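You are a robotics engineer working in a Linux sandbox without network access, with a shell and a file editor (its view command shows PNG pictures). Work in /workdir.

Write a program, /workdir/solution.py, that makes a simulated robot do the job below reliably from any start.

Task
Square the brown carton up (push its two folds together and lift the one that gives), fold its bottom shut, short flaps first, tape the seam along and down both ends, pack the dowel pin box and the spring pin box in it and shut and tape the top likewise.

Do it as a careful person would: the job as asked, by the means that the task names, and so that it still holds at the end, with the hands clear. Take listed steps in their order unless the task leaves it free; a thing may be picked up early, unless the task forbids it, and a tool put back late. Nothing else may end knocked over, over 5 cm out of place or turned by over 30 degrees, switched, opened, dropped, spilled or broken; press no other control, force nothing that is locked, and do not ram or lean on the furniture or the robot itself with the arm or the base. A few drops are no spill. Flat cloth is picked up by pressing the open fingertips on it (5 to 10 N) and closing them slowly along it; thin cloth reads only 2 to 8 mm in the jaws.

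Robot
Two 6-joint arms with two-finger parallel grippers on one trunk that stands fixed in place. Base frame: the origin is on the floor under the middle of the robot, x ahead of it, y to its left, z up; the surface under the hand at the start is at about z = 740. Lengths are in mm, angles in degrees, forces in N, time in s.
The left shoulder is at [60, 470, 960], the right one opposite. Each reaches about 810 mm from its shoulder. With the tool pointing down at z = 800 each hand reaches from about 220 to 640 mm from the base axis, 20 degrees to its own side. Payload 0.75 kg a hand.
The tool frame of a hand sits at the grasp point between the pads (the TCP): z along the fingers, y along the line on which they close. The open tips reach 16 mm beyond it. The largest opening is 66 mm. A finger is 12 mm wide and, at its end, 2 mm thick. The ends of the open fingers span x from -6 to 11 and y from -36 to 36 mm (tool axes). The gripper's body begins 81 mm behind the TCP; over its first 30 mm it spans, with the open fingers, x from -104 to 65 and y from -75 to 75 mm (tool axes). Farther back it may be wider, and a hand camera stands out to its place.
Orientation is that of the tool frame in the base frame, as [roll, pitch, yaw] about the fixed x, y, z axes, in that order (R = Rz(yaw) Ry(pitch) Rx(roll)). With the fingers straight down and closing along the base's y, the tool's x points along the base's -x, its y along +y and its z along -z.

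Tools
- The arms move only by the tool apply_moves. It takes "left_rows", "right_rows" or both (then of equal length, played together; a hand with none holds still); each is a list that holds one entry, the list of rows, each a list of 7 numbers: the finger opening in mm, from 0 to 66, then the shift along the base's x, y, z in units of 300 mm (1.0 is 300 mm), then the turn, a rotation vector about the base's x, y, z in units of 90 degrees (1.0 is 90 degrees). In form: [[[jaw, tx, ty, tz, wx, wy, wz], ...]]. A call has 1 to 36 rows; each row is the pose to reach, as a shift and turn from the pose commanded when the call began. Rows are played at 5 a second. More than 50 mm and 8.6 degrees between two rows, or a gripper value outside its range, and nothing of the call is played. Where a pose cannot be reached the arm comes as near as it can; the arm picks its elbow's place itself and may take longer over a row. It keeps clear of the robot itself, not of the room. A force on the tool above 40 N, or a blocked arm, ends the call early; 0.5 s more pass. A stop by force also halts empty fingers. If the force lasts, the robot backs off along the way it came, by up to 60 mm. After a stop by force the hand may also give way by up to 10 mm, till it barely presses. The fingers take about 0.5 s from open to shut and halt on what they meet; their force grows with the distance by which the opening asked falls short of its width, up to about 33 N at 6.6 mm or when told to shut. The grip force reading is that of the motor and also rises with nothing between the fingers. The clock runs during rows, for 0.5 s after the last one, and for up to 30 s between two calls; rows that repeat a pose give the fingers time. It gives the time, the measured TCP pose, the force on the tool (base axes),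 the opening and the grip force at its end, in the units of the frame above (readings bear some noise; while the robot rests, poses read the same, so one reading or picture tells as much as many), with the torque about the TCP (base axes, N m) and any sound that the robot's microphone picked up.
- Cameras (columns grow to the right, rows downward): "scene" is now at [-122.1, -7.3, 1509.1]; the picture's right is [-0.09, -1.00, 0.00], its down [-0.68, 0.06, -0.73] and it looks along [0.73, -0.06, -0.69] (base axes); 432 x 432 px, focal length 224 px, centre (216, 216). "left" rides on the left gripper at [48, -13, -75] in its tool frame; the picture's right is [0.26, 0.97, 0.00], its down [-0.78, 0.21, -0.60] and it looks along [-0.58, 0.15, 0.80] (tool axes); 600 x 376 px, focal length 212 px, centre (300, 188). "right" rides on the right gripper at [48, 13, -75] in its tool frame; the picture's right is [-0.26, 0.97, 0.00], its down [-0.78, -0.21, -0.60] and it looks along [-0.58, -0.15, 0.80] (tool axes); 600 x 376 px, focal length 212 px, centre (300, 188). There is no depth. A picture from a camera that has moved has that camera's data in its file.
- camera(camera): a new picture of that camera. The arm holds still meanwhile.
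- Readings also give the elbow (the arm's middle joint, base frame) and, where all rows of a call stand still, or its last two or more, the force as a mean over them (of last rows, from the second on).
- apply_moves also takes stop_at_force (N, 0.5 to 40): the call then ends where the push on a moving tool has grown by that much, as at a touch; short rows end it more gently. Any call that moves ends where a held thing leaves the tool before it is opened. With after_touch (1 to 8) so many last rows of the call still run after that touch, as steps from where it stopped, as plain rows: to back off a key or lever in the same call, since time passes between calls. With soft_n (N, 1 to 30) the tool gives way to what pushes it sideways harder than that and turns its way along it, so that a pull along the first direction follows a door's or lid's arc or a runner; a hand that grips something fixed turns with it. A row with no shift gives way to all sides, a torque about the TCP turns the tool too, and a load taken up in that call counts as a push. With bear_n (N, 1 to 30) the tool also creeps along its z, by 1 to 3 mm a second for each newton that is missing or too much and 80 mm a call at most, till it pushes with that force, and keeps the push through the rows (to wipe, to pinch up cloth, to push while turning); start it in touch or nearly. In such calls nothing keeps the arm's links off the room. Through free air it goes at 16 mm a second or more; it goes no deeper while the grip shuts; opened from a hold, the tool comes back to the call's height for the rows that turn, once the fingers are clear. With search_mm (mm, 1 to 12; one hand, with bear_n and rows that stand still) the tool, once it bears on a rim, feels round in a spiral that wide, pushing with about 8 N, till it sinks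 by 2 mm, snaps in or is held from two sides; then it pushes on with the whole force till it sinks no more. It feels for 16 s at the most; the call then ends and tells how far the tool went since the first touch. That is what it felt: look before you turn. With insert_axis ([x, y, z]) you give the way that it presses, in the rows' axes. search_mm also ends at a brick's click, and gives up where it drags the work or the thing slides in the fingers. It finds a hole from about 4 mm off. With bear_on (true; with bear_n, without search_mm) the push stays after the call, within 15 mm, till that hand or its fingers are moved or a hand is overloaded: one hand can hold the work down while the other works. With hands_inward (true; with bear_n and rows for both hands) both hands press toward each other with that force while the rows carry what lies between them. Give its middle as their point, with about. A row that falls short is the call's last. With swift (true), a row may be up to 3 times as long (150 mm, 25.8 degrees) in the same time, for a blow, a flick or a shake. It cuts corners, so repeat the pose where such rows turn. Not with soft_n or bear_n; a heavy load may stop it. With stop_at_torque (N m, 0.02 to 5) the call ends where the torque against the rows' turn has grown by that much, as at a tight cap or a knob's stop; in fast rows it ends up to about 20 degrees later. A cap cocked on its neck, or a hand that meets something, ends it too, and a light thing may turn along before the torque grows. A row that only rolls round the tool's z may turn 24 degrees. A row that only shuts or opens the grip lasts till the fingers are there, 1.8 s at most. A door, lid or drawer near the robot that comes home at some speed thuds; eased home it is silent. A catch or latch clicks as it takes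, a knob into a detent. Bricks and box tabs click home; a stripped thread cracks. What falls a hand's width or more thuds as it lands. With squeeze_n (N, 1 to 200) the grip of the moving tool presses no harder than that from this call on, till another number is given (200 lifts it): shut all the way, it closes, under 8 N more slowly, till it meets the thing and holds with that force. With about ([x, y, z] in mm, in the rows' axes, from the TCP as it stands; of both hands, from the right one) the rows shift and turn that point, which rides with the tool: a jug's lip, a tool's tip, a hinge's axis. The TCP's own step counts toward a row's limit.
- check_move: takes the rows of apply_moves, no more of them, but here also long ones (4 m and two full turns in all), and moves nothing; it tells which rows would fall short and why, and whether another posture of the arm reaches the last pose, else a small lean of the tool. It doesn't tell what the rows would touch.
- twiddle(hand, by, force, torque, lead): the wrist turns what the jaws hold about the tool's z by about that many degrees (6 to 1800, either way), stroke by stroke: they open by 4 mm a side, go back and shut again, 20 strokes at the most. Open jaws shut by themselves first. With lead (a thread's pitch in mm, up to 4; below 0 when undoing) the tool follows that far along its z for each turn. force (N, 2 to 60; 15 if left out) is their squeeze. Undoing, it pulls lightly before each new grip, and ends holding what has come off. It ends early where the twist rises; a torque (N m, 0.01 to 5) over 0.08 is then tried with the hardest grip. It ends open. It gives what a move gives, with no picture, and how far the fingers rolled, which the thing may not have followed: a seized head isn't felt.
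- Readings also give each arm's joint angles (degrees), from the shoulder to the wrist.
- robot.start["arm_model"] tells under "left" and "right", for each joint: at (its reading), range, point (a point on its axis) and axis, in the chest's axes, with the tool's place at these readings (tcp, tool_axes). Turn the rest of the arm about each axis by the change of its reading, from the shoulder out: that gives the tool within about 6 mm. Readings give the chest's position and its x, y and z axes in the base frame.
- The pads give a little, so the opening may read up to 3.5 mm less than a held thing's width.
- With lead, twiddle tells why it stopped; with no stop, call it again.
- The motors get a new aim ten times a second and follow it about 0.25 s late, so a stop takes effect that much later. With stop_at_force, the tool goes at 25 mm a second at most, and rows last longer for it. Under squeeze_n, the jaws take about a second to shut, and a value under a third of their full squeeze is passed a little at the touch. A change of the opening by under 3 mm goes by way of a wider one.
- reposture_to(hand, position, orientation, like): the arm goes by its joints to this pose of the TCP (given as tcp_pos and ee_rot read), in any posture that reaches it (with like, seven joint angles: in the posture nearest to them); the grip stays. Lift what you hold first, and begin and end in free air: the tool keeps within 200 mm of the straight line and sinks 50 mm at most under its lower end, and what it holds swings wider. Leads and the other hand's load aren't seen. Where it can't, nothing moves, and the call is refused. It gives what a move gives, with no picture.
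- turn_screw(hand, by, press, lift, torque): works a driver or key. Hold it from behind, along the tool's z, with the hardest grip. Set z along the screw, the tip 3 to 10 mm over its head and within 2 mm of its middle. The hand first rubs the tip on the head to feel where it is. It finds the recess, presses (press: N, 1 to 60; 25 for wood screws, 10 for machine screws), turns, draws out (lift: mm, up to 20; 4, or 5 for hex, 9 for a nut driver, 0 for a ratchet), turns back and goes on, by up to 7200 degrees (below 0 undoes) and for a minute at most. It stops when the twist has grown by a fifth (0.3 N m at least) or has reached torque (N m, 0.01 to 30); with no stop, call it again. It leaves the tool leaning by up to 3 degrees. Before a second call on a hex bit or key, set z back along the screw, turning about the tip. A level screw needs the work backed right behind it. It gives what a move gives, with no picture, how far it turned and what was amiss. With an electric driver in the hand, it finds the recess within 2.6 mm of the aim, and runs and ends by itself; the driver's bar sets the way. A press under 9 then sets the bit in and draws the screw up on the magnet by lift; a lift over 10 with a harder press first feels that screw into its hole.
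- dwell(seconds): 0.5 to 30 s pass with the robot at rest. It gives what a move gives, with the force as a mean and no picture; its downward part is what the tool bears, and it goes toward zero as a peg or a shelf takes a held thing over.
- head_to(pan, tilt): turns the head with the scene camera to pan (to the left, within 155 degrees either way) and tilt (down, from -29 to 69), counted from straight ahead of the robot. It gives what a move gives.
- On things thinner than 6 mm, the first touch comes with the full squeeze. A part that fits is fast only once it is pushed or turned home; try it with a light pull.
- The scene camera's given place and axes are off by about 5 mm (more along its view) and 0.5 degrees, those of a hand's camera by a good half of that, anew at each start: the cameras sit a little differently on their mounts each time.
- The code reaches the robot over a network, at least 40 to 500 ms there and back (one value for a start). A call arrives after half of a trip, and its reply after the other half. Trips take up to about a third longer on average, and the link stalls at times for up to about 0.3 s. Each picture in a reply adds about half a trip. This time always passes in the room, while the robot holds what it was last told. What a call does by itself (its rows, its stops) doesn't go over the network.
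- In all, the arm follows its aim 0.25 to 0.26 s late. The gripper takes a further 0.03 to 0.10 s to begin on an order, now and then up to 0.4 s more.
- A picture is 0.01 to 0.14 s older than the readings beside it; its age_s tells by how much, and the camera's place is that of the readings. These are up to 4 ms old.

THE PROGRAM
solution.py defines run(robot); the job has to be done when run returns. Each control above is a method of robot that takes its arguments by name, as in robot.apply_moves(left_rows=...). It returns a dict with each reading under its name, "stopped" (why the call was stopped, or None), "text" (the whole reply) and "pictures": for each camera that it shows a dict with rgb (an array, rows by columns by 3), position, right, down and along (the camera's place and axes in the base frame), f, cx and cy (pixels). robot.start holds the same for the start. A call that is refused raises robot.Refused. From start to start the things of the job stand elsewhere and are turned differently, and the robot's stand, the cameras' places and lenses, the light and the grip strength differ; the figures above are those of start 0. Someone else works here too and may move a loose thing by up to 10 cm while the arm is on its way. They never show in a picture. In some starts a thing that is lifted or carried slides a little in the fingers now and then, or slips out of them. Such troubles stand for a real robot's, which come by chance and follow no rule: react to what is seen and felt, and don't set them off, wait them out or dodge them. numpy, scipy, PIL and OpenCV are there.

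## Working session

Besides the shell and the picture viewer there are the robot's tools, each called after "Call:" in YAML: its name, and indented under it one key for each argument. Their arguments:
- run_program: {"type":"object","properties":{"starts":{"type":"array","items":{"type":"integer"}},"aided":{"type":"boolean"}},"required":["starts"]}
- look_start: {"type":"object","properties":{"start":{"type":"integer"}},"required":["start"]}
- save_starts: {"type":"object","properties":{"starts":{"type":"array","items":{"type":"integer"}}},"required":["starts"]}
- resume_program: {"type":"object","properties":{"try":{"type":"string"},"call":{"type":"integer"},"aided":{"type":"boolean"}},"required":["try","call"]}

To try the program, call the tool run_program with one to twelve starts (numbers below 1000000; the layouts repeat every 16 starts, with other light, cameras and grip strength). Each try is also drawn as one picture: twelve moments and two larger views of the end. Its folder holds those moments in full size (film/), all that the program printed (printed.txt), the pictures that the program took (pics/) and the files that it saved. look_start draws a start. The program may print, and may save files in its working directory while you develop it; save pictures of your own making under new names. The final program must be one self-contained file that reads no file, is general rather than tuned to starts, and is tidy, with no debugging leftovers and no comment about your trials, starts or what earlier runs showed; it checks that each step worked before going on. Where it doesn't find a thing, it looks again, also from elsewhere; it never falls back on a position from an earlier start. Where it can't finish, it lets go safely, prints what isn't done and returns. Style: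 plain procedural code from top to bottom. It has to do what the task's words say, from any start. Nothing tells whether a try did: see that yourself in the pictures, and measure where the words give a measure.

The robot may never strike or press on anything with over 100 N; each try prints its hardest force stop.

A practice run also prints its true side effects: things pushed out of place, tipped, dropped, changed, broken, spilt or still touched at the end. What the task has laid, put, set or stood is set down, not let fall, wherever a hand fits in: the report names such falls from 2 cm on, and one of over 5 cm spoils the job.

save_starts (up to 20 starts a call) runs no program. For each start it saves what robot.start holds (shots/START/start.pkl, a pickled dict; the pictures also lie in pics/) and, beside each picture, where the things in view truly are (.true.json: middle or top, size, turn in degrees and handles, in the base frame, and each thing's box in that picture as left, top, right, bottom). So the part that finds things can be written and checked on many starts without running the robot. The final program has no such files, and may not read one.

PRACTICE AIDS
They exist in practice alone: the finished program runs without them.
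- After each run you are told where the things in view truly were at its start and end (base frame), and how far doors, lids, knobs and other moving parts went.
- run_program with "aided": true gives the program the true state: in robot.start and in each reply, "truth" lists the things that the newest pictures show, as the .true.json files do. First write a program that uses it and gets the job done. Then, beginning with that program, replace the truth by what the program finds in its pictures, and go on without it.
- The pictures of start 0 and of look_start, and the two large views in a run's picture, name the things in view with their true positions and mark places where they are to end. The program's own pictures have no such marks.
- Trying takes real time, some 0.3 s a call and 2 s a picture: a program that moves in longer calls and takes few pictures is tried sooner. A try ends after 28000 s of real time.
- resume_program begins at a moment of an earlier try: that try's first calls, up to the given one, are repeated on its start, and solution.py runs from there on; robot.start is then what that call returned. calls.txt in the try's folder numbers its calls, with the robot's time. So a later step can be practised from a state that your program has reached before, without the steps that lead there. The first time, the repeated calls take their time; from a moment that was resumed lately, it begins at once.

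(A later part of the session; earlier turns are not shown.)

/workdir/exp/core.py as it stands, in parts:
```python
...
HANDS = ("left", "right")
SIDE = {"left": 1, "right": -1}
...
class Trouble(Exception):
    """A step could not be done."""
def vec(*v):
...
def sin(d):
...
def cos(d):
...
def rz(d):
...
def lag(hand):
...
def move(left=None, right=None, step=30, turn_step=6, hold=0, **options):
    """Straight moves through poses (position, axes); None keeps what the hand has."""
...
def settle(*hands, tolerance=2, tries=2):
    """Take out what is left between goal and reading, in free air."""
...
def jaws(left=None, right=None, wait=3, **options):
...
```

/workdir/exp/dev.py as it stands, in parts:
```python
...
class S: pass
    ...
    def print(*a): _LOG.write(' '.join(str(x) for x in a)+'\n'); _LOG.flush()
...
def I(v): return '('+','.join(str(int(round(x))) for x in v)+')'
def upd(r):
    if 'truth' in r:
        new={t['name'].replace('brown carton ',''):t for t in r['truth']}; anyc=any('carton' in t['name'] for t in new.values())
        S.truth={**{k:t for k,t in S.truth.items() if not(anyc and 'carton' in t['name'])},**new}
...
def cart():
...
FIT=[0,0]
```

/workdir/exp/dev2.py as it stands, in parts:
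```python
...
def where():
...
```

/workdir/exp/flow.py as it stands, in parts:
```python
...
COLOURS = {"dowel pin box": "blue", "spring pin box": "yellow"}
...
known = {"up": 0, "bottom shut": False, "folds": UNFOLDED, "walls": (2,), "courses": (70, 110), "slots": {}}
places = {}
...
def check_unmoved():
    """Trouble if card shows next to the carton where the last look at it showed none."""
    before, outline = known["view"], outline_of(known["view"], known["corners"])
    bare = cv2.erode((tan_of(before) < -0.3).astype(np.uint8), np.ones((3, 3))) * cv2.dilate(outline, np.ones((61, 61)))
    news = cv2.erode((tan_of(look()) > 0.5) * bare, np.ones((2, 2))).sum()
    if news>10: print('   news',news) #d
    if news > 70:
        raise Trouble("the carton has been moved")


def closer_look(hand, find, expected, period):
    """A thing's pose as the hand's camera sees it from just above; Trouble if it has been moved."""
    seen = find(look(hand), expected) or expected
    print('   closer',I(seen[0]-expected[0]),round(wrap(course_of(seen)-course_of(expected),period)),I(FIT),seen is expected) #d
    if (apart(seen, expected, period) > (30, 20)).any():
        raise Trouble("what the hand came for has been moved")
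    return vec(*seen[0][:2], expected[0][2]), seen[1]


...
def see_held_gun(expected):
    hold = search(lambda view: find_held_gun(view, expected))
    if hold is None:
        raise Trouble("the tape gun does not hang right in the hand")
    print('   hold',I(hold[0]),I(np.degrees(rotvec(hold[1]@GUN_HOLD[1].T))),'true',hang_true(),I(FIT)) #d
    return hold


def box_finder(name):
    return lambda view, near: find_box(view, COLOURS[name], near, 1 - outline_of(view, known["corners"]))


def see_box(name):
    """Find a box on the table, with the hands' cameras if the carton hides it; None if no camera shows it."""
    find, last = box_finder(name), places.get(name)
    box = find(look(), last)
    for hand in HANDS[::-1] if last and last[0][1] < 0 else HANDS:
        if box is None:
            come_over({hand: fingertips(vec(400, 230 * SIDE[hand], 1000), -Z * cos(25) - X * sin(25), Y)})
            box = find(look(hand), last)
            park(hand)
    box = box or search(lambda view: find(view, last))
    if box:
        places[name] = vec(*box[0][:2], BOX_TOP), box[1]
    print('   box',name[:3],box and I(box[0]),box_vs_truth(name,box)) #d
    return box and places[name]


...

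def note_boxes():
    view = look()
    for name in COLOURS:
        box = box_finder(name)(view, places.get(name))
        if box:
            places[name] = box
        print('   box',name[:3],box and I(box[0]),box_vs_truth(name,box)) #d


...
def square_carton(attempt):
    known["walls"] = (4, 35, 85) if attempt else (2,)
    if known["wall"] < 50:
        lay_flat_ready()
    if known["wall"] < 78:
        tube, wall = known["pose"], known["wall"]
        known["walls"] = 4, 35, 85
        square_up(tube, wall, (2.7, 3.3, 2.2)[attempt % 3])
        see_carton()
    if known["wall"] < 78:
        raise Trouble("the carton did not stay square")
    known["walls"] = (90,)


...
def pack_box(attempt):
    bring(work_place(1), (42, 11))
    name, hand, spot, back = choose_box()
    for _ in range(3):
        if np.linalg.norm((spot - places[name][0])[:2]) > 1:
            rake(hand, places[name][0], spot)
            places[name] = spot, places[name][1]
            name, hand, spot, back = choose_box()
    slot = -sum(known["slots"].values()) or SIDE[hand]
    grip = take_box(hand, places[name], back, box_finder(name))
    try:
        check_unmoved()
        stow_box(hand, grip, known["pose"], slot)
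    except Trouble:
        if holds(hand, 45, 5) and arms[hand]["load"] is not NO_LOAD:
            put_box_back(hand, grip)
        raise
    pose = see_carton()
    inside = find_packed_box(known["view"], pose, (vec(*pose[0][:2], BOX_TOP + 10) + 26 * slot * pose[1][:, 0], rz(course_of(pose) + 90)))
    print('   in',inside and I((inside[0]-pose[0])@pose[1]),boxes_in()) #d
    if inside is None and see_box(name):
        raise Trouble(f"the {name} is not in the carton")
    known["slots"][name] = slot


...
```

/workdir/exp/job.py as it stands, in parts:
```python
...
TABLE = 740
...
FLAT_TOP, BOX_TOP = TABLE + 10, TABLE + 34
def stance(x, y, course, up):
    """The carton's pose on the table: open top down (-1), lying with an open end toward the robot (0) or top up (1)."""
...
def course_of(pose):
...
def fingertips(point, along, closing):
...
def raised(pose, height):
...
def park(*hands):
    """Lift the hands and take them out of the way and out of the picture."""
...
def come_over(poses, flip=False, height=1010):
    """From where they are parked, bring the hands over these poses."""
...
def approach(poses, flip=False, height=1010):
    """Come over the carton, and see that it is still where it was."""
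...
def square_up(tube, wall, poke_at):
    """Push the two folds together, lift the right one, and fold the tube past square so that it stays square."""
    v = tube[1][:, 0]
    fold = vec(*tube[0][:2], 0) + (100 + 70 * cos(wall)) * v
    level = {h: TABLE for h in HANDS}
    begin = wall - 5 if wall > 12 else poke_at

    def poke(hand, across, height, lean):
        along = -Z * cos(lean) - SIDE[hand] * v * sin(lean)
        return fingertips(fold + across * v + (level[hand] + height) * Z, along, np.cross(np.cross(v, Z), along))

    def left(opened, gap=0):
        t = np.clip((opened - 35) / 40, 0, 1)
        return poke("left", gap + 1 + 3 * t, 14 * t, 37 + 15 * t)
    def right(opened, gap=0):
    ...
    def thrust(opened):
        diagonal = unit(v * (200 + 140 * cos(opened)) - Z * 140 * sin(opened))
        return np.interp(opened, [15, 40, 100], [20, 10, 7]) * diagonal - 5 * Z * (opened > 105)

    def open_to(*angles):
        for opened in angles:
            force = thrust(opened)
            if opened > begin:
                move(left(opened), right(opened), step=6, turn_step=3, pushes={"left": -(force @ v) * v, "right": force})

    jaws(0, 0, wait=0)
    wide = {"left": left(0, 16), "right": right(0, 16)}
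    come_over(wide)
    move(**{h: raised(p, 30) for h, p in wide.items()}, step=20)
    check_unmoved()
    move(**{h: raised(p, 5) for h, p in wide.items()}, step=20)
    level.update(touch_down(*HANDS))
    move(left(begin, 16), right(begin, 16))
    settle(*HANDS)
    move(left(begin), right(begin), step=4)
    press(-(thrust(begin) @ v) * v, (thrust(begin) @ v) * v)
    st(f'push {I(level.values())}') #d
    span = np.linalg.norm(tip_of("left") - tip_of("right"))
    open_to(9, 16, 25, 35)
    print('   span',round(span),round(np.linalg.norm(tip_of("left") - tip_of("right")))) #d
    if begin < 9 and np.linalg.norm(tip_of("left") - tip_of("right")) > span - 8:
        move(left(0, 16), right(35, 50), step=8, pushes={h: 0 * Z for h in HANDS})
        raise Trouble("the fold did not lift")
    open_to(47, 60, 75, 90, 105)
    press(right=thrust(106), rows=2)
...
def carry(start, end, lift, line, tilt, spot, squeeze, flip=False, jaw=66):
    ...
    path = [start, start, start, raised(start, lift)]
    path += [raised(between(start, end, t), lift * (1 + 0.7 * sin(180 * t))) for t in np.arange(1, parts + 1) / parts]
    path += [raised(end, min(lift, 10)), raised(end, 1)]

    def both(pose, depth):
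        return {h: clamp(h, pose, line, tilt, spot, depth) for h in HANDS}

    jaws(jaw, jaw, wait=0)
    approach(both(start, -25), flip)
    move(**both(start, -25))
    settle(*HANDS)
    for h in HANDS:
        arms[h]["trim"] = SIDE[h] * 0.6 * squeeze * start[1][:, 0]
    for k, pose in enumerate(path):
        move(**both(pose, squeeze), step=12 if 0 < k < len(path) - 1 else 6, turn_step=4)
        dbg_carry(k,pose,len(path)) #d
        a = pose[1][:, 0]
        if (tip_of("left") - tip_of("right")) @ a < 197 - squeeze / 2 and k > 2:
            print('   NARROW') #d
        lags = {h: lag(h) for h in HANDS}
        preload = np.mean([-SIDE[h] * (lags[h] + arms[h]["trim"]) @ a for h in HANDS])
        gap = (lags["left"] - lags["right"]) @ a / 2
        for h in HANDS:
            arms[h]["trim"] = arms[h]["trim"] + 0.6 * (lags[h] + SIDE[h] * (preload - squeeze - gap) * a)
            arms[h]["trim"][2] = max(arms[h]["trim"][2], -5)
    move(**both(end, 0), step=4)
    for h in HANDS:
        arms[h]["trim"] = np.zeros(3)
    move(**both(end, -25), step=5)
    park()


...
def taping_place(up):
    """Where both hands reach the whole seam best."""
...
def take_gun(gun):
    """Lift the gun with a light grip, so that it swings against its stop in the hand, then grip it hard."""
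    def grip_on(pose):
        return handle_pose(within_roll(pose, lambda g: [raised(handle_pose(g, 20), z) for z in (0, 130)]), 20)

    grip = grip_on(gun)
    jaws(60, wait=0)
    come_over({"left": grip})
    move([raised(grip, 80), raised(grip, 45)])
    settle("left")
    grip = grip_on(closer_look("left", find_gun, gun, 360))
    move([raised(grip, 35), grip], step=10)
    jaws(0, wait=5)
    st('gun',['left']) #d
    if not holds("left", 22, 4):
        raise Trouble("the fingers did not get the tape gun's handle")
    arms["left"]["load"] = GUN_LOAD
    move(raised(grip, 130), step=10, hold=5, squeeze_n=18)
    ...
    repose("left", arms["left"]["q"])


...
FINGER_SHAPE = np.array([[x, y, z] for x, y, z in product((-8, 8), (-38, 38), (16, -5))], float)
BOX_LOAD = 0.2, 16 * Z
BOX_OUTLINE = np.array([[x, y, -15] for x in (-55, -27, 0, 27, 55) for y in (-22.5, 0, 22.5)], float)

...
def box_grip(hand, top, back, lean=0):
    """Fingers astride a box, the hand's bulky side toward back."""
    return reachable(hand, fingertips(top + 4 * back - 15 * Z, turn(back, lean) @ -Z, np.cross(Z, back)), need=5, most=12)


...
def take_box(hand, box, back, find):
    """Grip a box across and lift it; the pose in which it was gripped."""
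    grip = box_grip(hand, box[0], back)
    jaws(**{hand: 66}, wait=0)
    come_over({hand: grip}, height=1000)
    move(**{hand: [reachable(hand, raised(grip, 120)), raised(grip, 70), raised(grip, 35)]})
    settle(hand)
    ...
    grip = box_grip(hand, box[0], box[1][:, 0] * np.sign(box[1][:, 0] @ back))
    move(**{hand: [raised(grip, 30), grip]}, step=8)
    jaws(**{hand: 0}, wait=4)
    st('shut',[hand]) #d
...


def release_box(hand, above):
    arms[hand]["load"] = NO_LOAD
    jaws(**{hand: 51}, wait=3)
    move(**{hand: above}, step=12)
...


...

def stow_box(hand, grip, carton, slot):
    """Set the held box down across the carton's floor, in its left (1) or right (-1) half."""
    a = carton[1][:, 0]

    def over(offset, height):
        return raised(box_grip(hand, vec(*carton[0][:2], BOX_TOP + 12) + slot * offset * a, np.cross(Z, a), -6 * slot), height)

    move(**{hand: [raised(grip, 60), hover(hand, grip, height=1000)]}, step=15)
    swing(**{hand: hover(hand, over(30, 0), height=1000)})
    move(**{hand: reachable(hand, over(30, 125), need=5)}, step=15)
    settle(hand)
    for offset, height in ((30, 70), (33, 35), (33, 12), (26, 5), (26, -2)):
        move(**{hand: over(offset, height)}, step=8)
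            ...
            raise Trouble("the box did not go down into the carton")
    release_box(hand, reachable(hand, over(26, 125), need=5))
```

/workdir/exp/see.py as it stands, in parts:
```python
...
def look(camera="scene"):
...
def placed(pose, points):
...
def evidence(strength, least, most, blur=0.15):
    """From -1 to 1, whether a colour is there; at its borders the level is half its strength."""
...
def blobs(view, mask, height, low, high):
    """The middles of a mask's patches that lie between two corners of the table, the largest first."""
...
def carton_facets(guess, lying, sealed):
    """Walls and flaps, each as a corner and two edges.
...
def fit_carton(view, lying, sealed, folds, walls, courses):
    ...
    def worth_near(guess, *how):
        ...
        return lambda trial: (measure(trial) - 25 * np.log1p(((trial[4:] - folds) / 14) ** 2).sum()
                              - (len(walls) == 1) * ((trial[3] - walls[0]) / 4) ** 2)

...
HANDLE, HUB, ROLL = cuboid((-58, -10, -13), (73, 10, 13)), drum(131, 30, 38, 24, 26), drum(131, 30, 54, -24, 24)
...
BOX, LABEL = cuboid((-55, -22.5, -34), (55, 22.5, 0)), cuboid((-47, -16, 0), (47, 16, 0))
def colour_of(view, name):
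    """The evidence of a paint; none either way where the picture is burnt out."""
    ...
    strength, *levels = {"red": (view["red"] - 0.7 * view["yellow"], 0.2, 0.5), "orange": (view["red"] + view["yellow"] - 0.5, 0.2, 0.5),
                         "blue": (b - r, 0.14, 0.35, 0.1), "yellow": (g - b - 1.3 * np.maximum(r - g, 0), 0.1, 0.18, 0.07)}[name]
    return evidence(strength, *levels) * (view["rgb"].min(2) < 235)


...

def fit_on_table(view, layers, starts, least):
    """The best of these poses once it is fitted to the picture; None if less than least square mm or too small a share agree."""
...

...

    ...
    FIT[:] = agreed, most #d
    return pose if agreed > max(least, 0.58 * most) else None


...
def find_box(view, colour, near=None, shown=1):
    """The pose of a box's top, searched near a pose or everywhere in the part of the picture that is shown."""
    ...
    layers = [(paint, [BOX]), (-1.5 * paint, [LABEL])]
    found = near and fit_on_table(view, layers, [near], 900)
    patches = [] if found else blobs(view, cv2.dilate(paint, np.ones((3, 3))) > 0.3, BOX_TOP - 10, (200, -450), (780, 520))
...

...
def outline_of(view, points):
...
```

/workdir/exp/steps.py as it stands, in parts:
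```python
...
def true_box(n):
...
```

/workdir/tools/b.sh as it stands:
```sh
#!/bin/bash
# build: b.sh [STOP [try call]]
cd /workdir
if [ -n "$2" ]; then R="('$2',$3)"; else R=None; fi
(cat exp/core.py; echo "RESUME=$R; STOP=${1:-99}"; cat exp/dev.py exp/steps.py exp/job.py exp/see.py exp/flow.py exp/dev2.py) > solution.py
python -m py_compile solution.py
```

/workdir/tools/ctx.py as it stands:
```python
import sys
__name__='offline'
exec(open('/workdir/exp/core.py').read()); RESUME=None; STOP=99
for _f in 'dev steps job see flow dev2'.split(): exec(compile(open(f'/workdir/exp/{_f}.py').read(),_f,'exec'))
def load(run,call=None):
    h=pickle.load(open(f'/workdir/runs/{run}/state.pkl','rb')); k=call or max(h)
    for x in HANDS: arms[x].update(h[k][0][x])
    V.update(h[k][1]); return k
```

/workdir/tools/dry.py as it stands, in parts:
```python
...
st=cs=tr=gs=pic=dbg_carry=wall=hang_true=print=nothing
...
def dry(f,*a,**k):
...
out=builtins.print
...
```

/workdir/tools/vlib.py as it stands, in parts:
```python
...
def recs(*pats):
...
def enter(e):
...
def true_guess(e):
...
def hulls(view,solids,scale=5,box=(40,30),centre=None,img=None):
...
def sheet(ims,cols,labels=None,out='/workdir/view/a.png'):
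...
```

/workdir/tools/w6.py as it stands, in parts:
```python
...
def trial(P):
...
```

View /workdir/view/a.png

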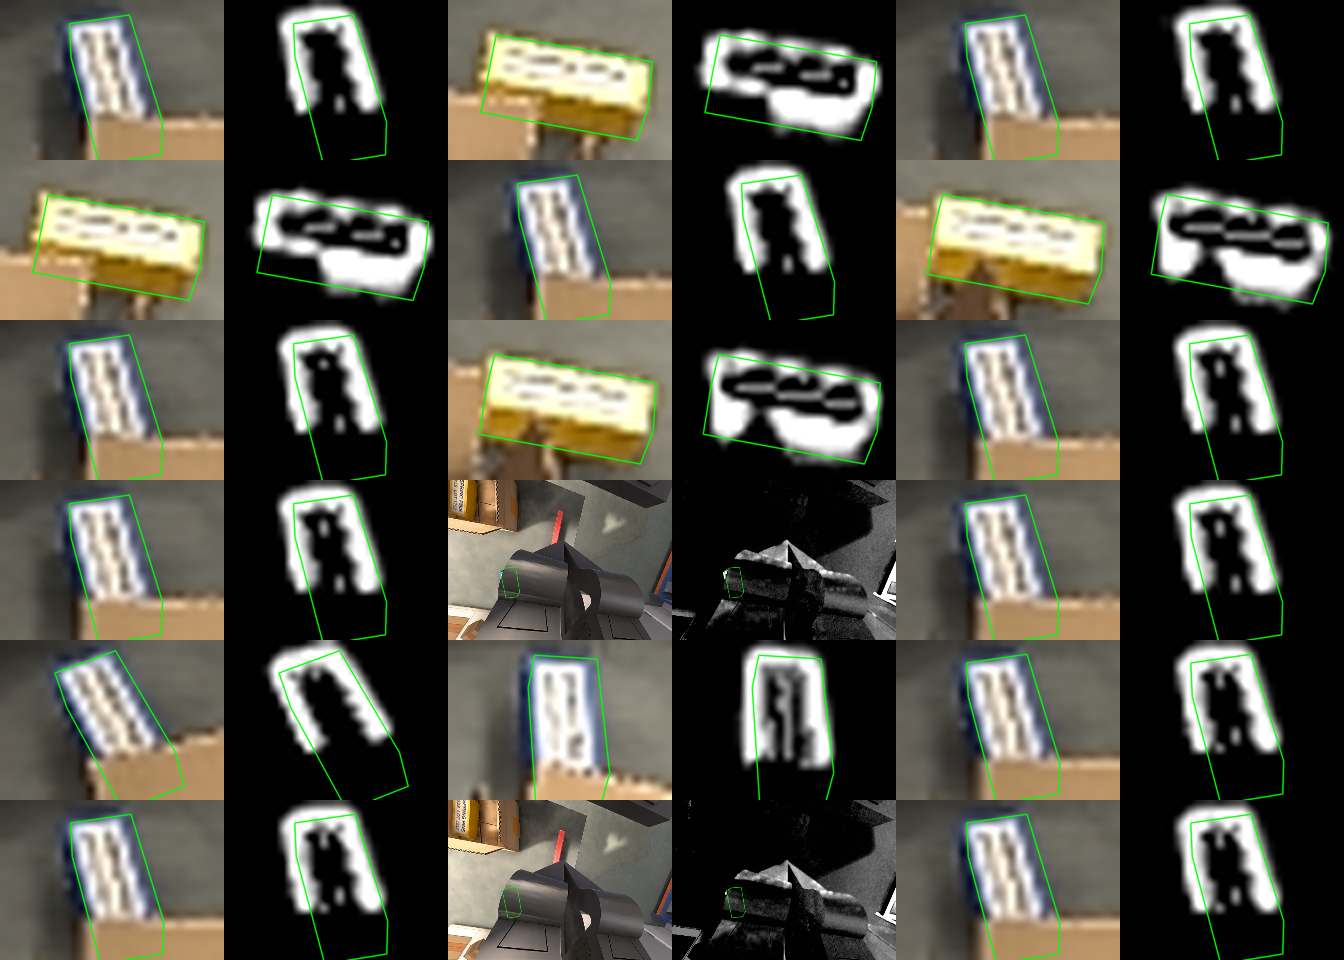

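```bash
cd /workdir && cat > tools/v10.py <<'EOF'
exec(open('/workdir/tools/vlib.py').read())
ims=[]
want={('218',2),('218',67),('218',85),('225',16),('218',75)}
for e in recs('091'):
    if not((e['run'][-3:],e['k']) in want or (e['tag']=='closer_look' and e['run'][-3:]=='218' and e['stage']==12)): continue
    v=enter(e); t=true_box('spring'); paint=colour_of(v,'yellow')
    if e['cam']=='scene': ims+=[hulls(v,[placed(t,BOX)],8,(14,10)),hulls(v,[placed(t,BOX)],8,(14,10),img=paint)]
    else: ims+=[cv2.resize(hulls(v,[placed(t,BOX)],1,None),(224,160)),cv2.resize(hulls(v,[placed(t,BOX)],1,None,img=paint),(224,160))]
sheet(ims[:18],6)
EOF
python tools/v10.py
```

```text
(no output)
```

View /workdir/view/a.png

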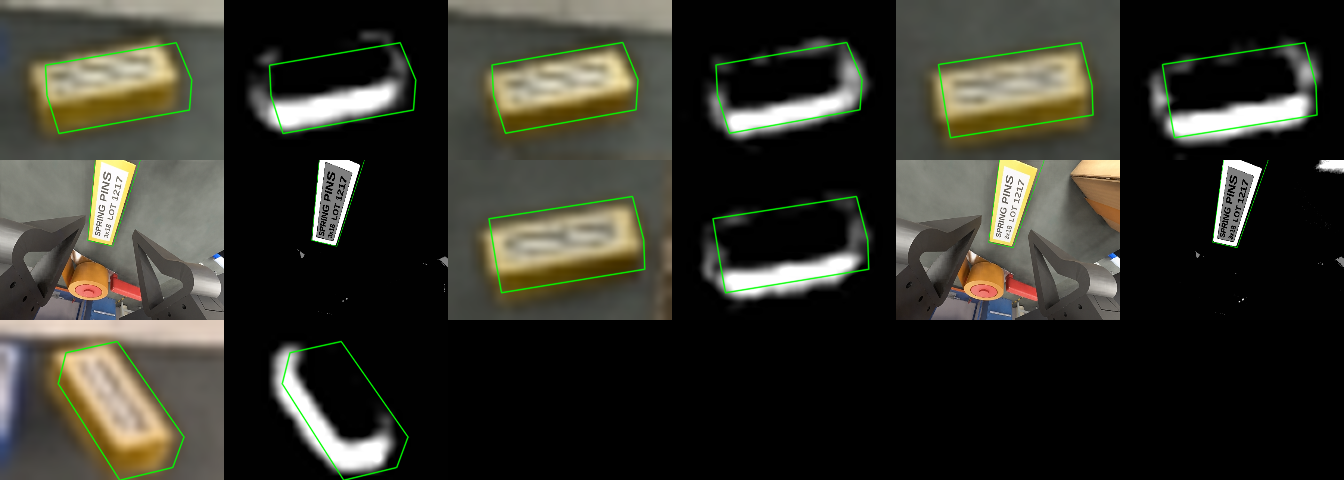

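```bash
cd /workdir && cat tools/v4.py | head -16; cat tools/vdata.py | head -16; ls /tmp/vdata.pkl; ls shots | tr '\n' ' '; grep -n "def true_box" -A4 exp/steps.py
```

```text
exec(open('/workdir/tools/vlib.py').read())
ims=[];L=[]
for run in('088_start1','088_start8','088_start202','088_start214'):
  for e in D:
    if e['run']==run and e['tag']=='cal':
        v=view_of(e['pic']); state['reading']=e['last']; T={h:pose_of(h) for h in HANDS}
        tips=np.array([p+16*R[:,2] for p,R in T.values()]); c=project(v,tips.mean(0)).astype(int); x0,y0=c[0]-45,c[1]-30; s=4
        im=cv2.resize(e['pic']['rgb'][y0:y0+50,x0:x0+90,::-1],None,fx=s,fy=s,interpolation=cv2.INTER_CUBIC)
        for p,R in T.values():
            for d in(0,25,50):
                for sx,sy in product((-1,1),repeat=2):
                    q=(project(v,p+R@vec(sx*(5+.306*d),sy*(2+.445*d),16-d))-[x0,y0]+.5)*s; cv2.circle(im,q.astype(int),1,(0,255,0),-1)
        ims.append(im); L.append(run[4:])
sheet(ims,5,L)
# collect recorded pictures with truth -> /tmp/vdata.pkl
import glob,sys
exec(open('/workdir/tools/ctx.py').read())
_p=print; print=lambda *a:None
out=[]
for d in sorted(glob.glob('/workdir/runs/0[89]*_start*')+glob.glob('/workdir/runs/1*_start*')):
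    if not os.path.exists(d+'/rec.pkl') or int(os.path.basename(d)[:3])<int(sys.argv[1]): continue
    rec=pickle.load(open(d+'/rec.pkl','rb'))
    for k,r in enumerate(rec):
        S.truth=r['truth']; e=dict(run=os.path.basename(d),k=k,tag=r['tag'],cam=r['cam'],pic=r['pic'],last=r['last'],truth=r['truth'])
        try: e['cart']=cart()
        except Exception: e['cart']=None
        out.append(e)
pickle.dump(out,open('/tmp/vdata.pkl','wb'))
import collections
_p(len(out),collections.Counter((e['tag'],e['cam']) for e in out)); _p(sorted({e['run'].split('start')[1] for e in out}))
/tmp/vdata.pkl
0 1 10 100 101 102 103 104 105 106 107 108 109 11 110 111 112 113 114 115 116 117 118 119 12 13 14 15 2 3 4 5 6 7 8 9 33:def true_box(n):
34-    t=S.truth[n+' pin box']; return vec(*t['centre'][:2],BOX_TOP),rz(t['yaw'])
35-def look0(tag=None):
36-    pic('scene',tag); call('dwell',seconds=.5); cs('@'+(tag or ''))
37-
```

```bash
cd /workdir && python - <<'EOF'
import pickle
d=pickle.load(open('shots/100/start.pkl','rb')); print(d.keys() if 0 else [k for k in d][-4:])
import json,glob
print(glob.glob('shots/100/pics/*'))
t=json.load(open(glob.glob('shots/100/pics/*scene*.true.json')[0])); print(str(t)[:300])
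EOF
cat > tools/v11.py <<'EOF'
exec(open('/workdir/tools/vlib.py').read())
import json,multiprocessing as mp
E=[]
for s in range(100,120):
    d=pickle.load(open(f'/workdir/shots/{s}/start.pkl','rb')); t=json.load(open(glob.glob(f'/workdir/shots/{s}/pics/*scene*.true.json')[0]))
    t=t if isinstance(t,list) else t['things']; S.truth={x['name'].replace('brown carton ',''):x for x in t}
    E.append(dict(run=str(s),k=0,cam='scene',tag='s',pic=d['pictures']['scene'],last=d,truth=S.truth,cart=cart()))
seen=set()
for e in recs('088','089','091'):
    key=(e['run'],e.get('stage'),e['tag'])
    if e['cam']=='scene' and e['tag'] in('see_box','note_boxes') and key not in seen and e['cart']: seen.add(key); E.append(e)
def paint_of(v,c,k,most):
    r,g,b=v['tint'].transpose(2,0,1)/np.clip(v['tint'].max(2),0.4,1)
    if c=='blue': return colour_of(v,c)
    return evidence(g-b-k*np.maximum(r-g,0),0.1,most,0.07)*(v['rgb'].min(2)<235)
def one(e):
    v=enter(e); g,ly,se=true_guess(e); g=np.nan_to_num(g); F=carton_facets(g,ly,se)
    shown=1-cv2.dilate(outline_of(v,np.concatenate([F[:,0],F.sum(1),F[:,:2].sum(1),F[:,::2].sum(1)])),np.ones((3,3))); out=[]
    for n,c in COLOURS.items():
        try: t=true_box(n.split()[0])
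        except Exception: continue
        o=outline_of(v,placed(t,BOX)); vis=(o*shown).sum()/o.sum()
        if vis<.55: continue
        row=[]
        for k,most in((1.3,.18),(1.0,.15),(.8,.15)):
            if c=='blue' and row: row+=row[:2]; continue
            p=paint_of(v,c,k,most)*shown; L=[(p,[BOX]),(-1.5*p,[LABEL])]; fit_on_table(v,L,[t],0); row.append(FIT[0]/FIT[1])
            p=np.where(cv2.dilate(o,np.ones((9,9)))>0,-1,p); L=[(p,[BOX]),(-1.5*p,[LABEL])]; FIT[:]=0,1
            fit_on_table(v,L,[(vec(*q[:2],BOX_TOP),rz(y)) for q in blobs(v,cv2.dilate(p,np.ones((3,3)))>.3,BOX_TOP-10,(200,-330),(760,350)) for y in range(0,180,45)],0)
            row.append(FIT[0]/FIT[1]*(FIT[0]>900))
        out.append((c,e['run'][-3:],row))
    return out
with mp.Pool(2) as P: R=sum(P.map(one,E),[])
for c in('blue','yellow'):
    A=np.array([r[2] for r in R if r[0]==c]); print(c,len(A))
    for k in range(3 if c=='yellow' else 1): print('  true low',I(100*np.sort(A[:,2*k])[:8]),'false high',I(100*np.sort(A[:,2*k+1])[::-1][:8]))
EOF
time python tools/v11.py
```

```text
['chest axes', 'head pan, tilt', 'pictures', 'arm_model']
['shots/100/pics/000_scene.png', 'shots/100/pics/000_left.json', 'shots/100/pics/000_left.png', 'shots/100/pics/000_scene.json', 'shots/100/pics/000_scene.true.json', 'shots/100/pics/000_right.true.json', 'shots/100/pics/000_right.png', 'shots/100/pics/000_left.true.json', 'shots/100/pics/000_right.json']
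{'time_s': 0.0, 'things': [{'name': 'dowel pin box', 'centre': [615.0, 125.0, 757.0], 'size': [110.0, 45.0, 34.0], 'yaw': 81.0, 'tilt': 0, 'foot_top_z': [740.0, 774.0], 'box': [164, 184, 185, 194]}, {'name': 'brown carton inside', 'top': [332.0, 110.0, 813.0], 'size': [188.0, 128.0], 'yaw': -90.0}, Traceback (most recent call last):
  File "/workdir/tools/v11.py", line 7, in <module>
    E.append(dict(run=str(s),k=0,cam='scene',tag='s',pic=d['pictures']['scene'],last=d,truth=S.truth,cart=cart()))
                                                                                                          ~~~~^^
  File "dev", line 50, in cart
KeyError: 'brown carton'

real	0m0.538s
user	0m0.426s
sys	0m0.059s
```

```bash
cd /workdir && sed -i 's/truth=S.truth,cart=cart()))/truth=S.truth,cart=None))/; s/v=enter(e); g,ly,se=true_guess(e);/v=enter(e); g,ly,se=true_guess(e) if e["cart"] else (fit_carton(v,True,False,np.zeros(4),(2,),(70,110))[0],True,False);/' tools/v11.py && time python tools/v11.py
```

```text
blue 26
  true low (57,90,90,92,92,92,92,93) false high (0,0,0,0,0,0,0,0)
yellow 28
  true low (29,36,40,48,50,54,54,57) false high (0,0,0,0,0,0,0,0)
  true low (54,67,75,75,77,80,84,85) false high (49,0,0,0,0,0,0,0)
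  true low (63,87,88,88,90,90,90,91) false high (49,34,0,0,0,0,0,0)
real	0m20.689s
user	0m35.344s
sys	0m1.720s
```

```bash
cd /workdir && cp exp/job.py exp/job_C.py && cp exp/flow.py exp/flow_C.py && cat > /tmp/ed.py <<'EOF'
def edit(f,*pairs):
    s=open(f).read()
    for a,b in zip(pairs[::2],pairs[1::2]):
        assert s.count(a)==1,(s.count(a),a[:70])
        s=s.replace(a,b)
    open(f,'w').write(s)
EOF
cp /tmp/ed.py tools/ed.py; cat > /tmp/e1.py <<'EOF'
exec(open('/workdir/tools/ed.py').read())
edit('exp/job.py',
'''    level = {h: TABLE for h in HANDS}
''','''    level, beside = {h: TABLE for h in HANDS}, {h: 0 for h in HANDS}
''',
'fold + across * v + (level','fold + (across + beside[hand]) * v + (level',
'[20, 10, 7]','[14, 7, 5]',
'''    wide = {"left": left(0, 16), "right": right(0, 16)}''','''    wide = {"left": left(0, 22), "right": right(0, 22)}''',
'''    move(left(begin, 16), right(begin, 16))
    settle(*HANDS)
    move(left(begin), right(begin), step=4)
''','''    move(left(begin, 20), right(begin, 20))
    settle(*HANDS, tolerance=1.2)
    if begin < 9:
        feel_folds()
    move(left(begin), right(begin), step=4)
''',
'''    def open_to(*angles):''','''    def feel_folds():
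        for gap in (6, 2, -2, -6, -10):
            move(left(begin, gap), right(begin, gap), step=4)
            give = (lag("right") - lag("left")) @ v
            if give > 8:
                beside.update({h: SIDE[h] * (gap + (give - 10) / 2) for h in HANDS})
                return
        raise Trouble("the fingers did not meet the folds")

    def open_to(*angles):''',
"st(f'push {I(level.values())}')","st(f'push {I(level.values())} {I(beside.values())}')",
# carry
'''    approach(both(start, -25), flip)
    move(**both(start, -25))
''','''    approach(both(start, -50), flip)
    move(**{h: [both(start, depth)[h] for depth in (-50, -25)] for h in HANDS})
''',
'''< 197 - squeeze / 2 and k > 2:
            print('   NARROW') #d
''','''< 190 - squeeze / 2 and k > 1:
            raise Trouble("the carton is not firm between the hands")
''',
'''    move(**both(end, -25), step=5)
    park()''','''    move(**both(end, -25), step=5)
    move(**both(end, -45), step=10)
    park()''',
# gun
'''    move([raised(grip, 35), grip], step=10)
    jaws(0, wait=5)''','''    move([raised(grip, 35), grip], step=10)
    settle("left", tolerance=3, tries=1)
    jaws(0, wait=5)''',
# boxes
'BOX_LOAD = 0.2, 16 * Z\n','BOX_LOAD, BOX_GRIP = (0.2, 10 * Z), 22\n',
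'top + 4 * back - 15 * Z','top + 4 * back - BOX_GRIP * Z',
'''raised(grip, 70), raised(grip, 35)]})''','''raised(grip, 75), raised(grip, 42)]})''',
'''    move(**{hand: [raised(grip, 30), grip]}, step=8)
''','''    move(**{hand: [raised(grip, 36), grip]}, step=8)
    settle(hand, tolerance=3, tries=1)
''',
'''    jaws(**{hand: 51}, wait=3)''','''    jaws(**{hand: 50}, wait=3)''',
'''def stow_box(hand, grip, carton, slot):
    """Set the held box down across the carton's floor, in its left (1) or right (-1) half."""
    a = carton[1][:, 0]

    def over(offset, height):
        return raised(box_grip(hand, vec(*carton[0][:2], BOX_TOP + 12) + slot * offset * a, np.cross(Z, a), -6 * slot), height)
''','''def stow_box(hand, grip, carton, slot, final):
    """Set the held box down across the carton's floor, so far (final) into its left (1) or right (-1) half."""
    a = carton[1][:, 0]
    top = vec(*carton[0][:2], placed(grip, 16 * Z)[2] + BOX_GRIP + 12)

    def over(offset, height):
        return raised(box_grip(hand, top + slot * offset * a, np.cross(Z, a), -8 * slot), height)
''',
'''over(30, 125), need=5)}, step=15)''','''over(30, 130), need=5)}, step=15)''',
'((30, 70), (33, 35), (33, 12), (26, 5), (26, -2))','((31, 70), (34, 35), (34, 12), (final, 5), (final, -2))',
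'over(26, 125)','over(final, 130)',
)
edit('exp/see.py',
'(g - b - 1.3 * np.maximum(r - g, 0), 0.1, 0.18, 0.07)','(g - b - 0.85 * np.maximum(r - g, 0), 0.1, 0.15, 0.07)',
'((trial[3] - walls[0]) / 4) ** 2','((trial[3] - walls[0]) / 2) ** 2',
'agreed > max(least, 0.58 * most)','agreed > max(least, share * most)',
'def fit_on_table(view, layers, starts, least):','def fit_on_table(view, layers, starts, least, share=0.58):',
'fit_on_table(view, layers, [near], 900)','fit_on_table(view, layers, [near], 900, 0.42)',
)
edit('exp/flow.py',
'news > 70','news > 110',
'''    seen = find(look(hand), expected) or expected
''','''    seen = find(look(hand), expected) or raised(expected, -3)
''',
',I(FIT),seen is expected)',',I(FIT))',
'''    return vec(*seen[0][:2], expected[0][2]), seen[1]
''','''    return vec(*seen[0][:2], np.clip(seen[0][2], expected[0][2] - 7, expected[0][2] + 3)), seen[1]
''',
'''    return lambda view, near: find_box(view, COLOURS[name], near, 1 - outline_of(view, known["corners"]))
''','''    """A search for a box that leaves the carton and the roll of tape out of account."""
    def find(view, near):
        carton, middle = known["pose"], known["corners"].mean(0)
        others = [middle + 1.08 * (known["corners"] - middle), placed(places["gun"], ROLL)]
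        box = find_box(view, COLOURS[name], near, 1 - np.maximum(*[outline_of(view, points) for points in others]))
        beside = box and (np.abs((box[0] - carton[0]) @ rz(course_of(carton)))[:2] > (115, 85)).any()
        return box if beside else None

    return find
''',
'''            come_over({hand: fingertips(vec(400, 230 * SIDE[hand], 1000), -Z * cos(25) - X * sin(25), Y)})
''','''            jaws(**{hand: 66}, wait=0)
            come_over({hand: fingertips(vec(480, 150 * SIDE[hand], 1000), X * sin(15) - Z * cos(15), Y)})
''',
'''(2.7, 3.3, 2.2)''','''(3.5, 4.3, 2.8)''',
'''            places[name] = spot, places[name][1]
''','''            places[name] = spot, places[name][1]
            check_unmoved()
''',
'''take_box(hand, places[name], back, box_finder(name))''','''take_box(hand, places.pop(name), back, box_finder(name))''',
'''known["pose"], slot)
''','''known["pose"], slot, 28 if known["slots"] else 24)
''',
)
EOF
python /tmp/e1.py && tools/b.sh && cat tools/dry.py | head -40
```

```text
# dry run: reach of a step without the simulator
exec(open('/workdir/tools/ctx.py').read())
import builtins
LOW={}
def _upd():
    r={}
    for h in HANDS:
        q=arms[h]['q']; m,pt=arms[h]['load']; p,R=links(h,q-m*LOAD_BEND*levers(h,q,pt))[:2]
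        r.update({h+'_tcp_pos':p,h+'_ee_rot':Rotation.from_matrix(R).as_euler('xyz',degrees=True),h+'_joint angles':np.insert(q,2,0),h+'_opening':arms[h]['jaw'],h+'_force':np.zeros(3),h+'_grip_force':0})
    state['reading']=r
def play(plan,hold=0,pushes=None,**o):
    for h,Q in plan.items():
        last=arms[h]['q']
        for q in Q:
            l=LOW.setdefault(h,[99,99,0,0]); s=np.minimum(q-LIMITS[:,0],LIMITS[:,1]-q)
            if s.min()<l[0]: l[0]=s.min(); l[3]=int(s.argmin())
            l[1]=min(l[1],q[2]); l[2]=max(l[2],np.abs(q-last).max()); last=q
        arms[h]['q']=Q[-1]
    _upd(); return True
def call(name,**a):
    _upd(); return dict(state['reading'],stopped=None,text='')
def nothing(*a,**k): return ''
st=cs=tr=gs=pic=dbg_carry=wall=hang_true=print=nothing
def see_hold(): return GUN_HOLD
def touch_down(*hands): return {h:TABLE for h in hands}
def dry(f,*a,**k):
    LOW.clear()
    for h in HANDS: arms[h].update(q=vec(20,0,88,0,90,0),jaw=66,load=(0,np.zeros(3)),bias=np.zeros(6),way=np.zeros(6))
    _upd()
    try: f(*a,**k)
    except Trouble as e:
        import traceback; return 'X'+str(e)[4]+str([t.lineno for t in traceback.extract_tb(e.__traceback__)][1:-1])
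    return ' '.join(f'{h[0]}{l[0]:.0f}q{l[3]}/{l[1]:.0f}'+(f'!{l[2]:.0f}' if l[2]>16 else '') for h,l in LOW.items())
out=builtins.print
check_unmoved=nothing
def see_held_gun(e): return GUN_HOLD
def holds(*a): return True
def closer_look(h,f,e,p): return e
```

```bash
cd /workdir && cat > /tmp/d.py <<'EOF'
exec(open('/workdir/tools/dry.py').read())
W=work_place
for a,b in((W(-1),taping_place(-1)),(taping_place(-1),stance(345,-45,88,-1)),(W(1),taping_place(1)),(taping_place(1),stance(345,-95,88,1)),(stance(370,-80,100,-1),W(-1)),(stance(300,-10,78,1),W(1))): out(dry(slew,a,b),end=' | ')
out(dry(lay_down,stance(345,-45,88,-1),stance(365,-45,90,0)),dry(lay_down,stance(325,-25,80,-1),stance(365,-45,90,0)))
for h in HANDS:
  for c in(W(1),stance(360,-60,100,1),stance(310,-10,82,1)):
    g=box_grip(h,vec(500,150*SIDE[h],BOX_TOP),X)
    def f(slot):
        come_over({h:g}); move(**{h:g}); stow_box(h,g,c,slot,24)
    out(dry(f,1),dry(f,-1),end=' | ')
  out(dry(come_over,{h:fingertips(vec(480,150*SIDE[h],1000),X*sin(15)-Z*cos(15),Y)}))
EOF
python /tmp/d.py
```

```text
l24q4/49 r34q4/88 | l24q4/49 r34q4/88 | l26q1/54 r34q4/88 | l26q1/54 r34q4/88 | l34q4/88 r34q4/88 | l34q4/88 r34q4/88 | l21q4/88 r14q4/88 l21q4/88 r14q4/88
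l8q1/28 l10q1/30 | l6q2/24 l7q1/27 | l12q2/30 l12q2/30 | l42q1/63
r12q2/30 r12q2/30 | r12q2/30 r12q2/30 | r12q2/30 r12q2/30 | r42q1/63
```

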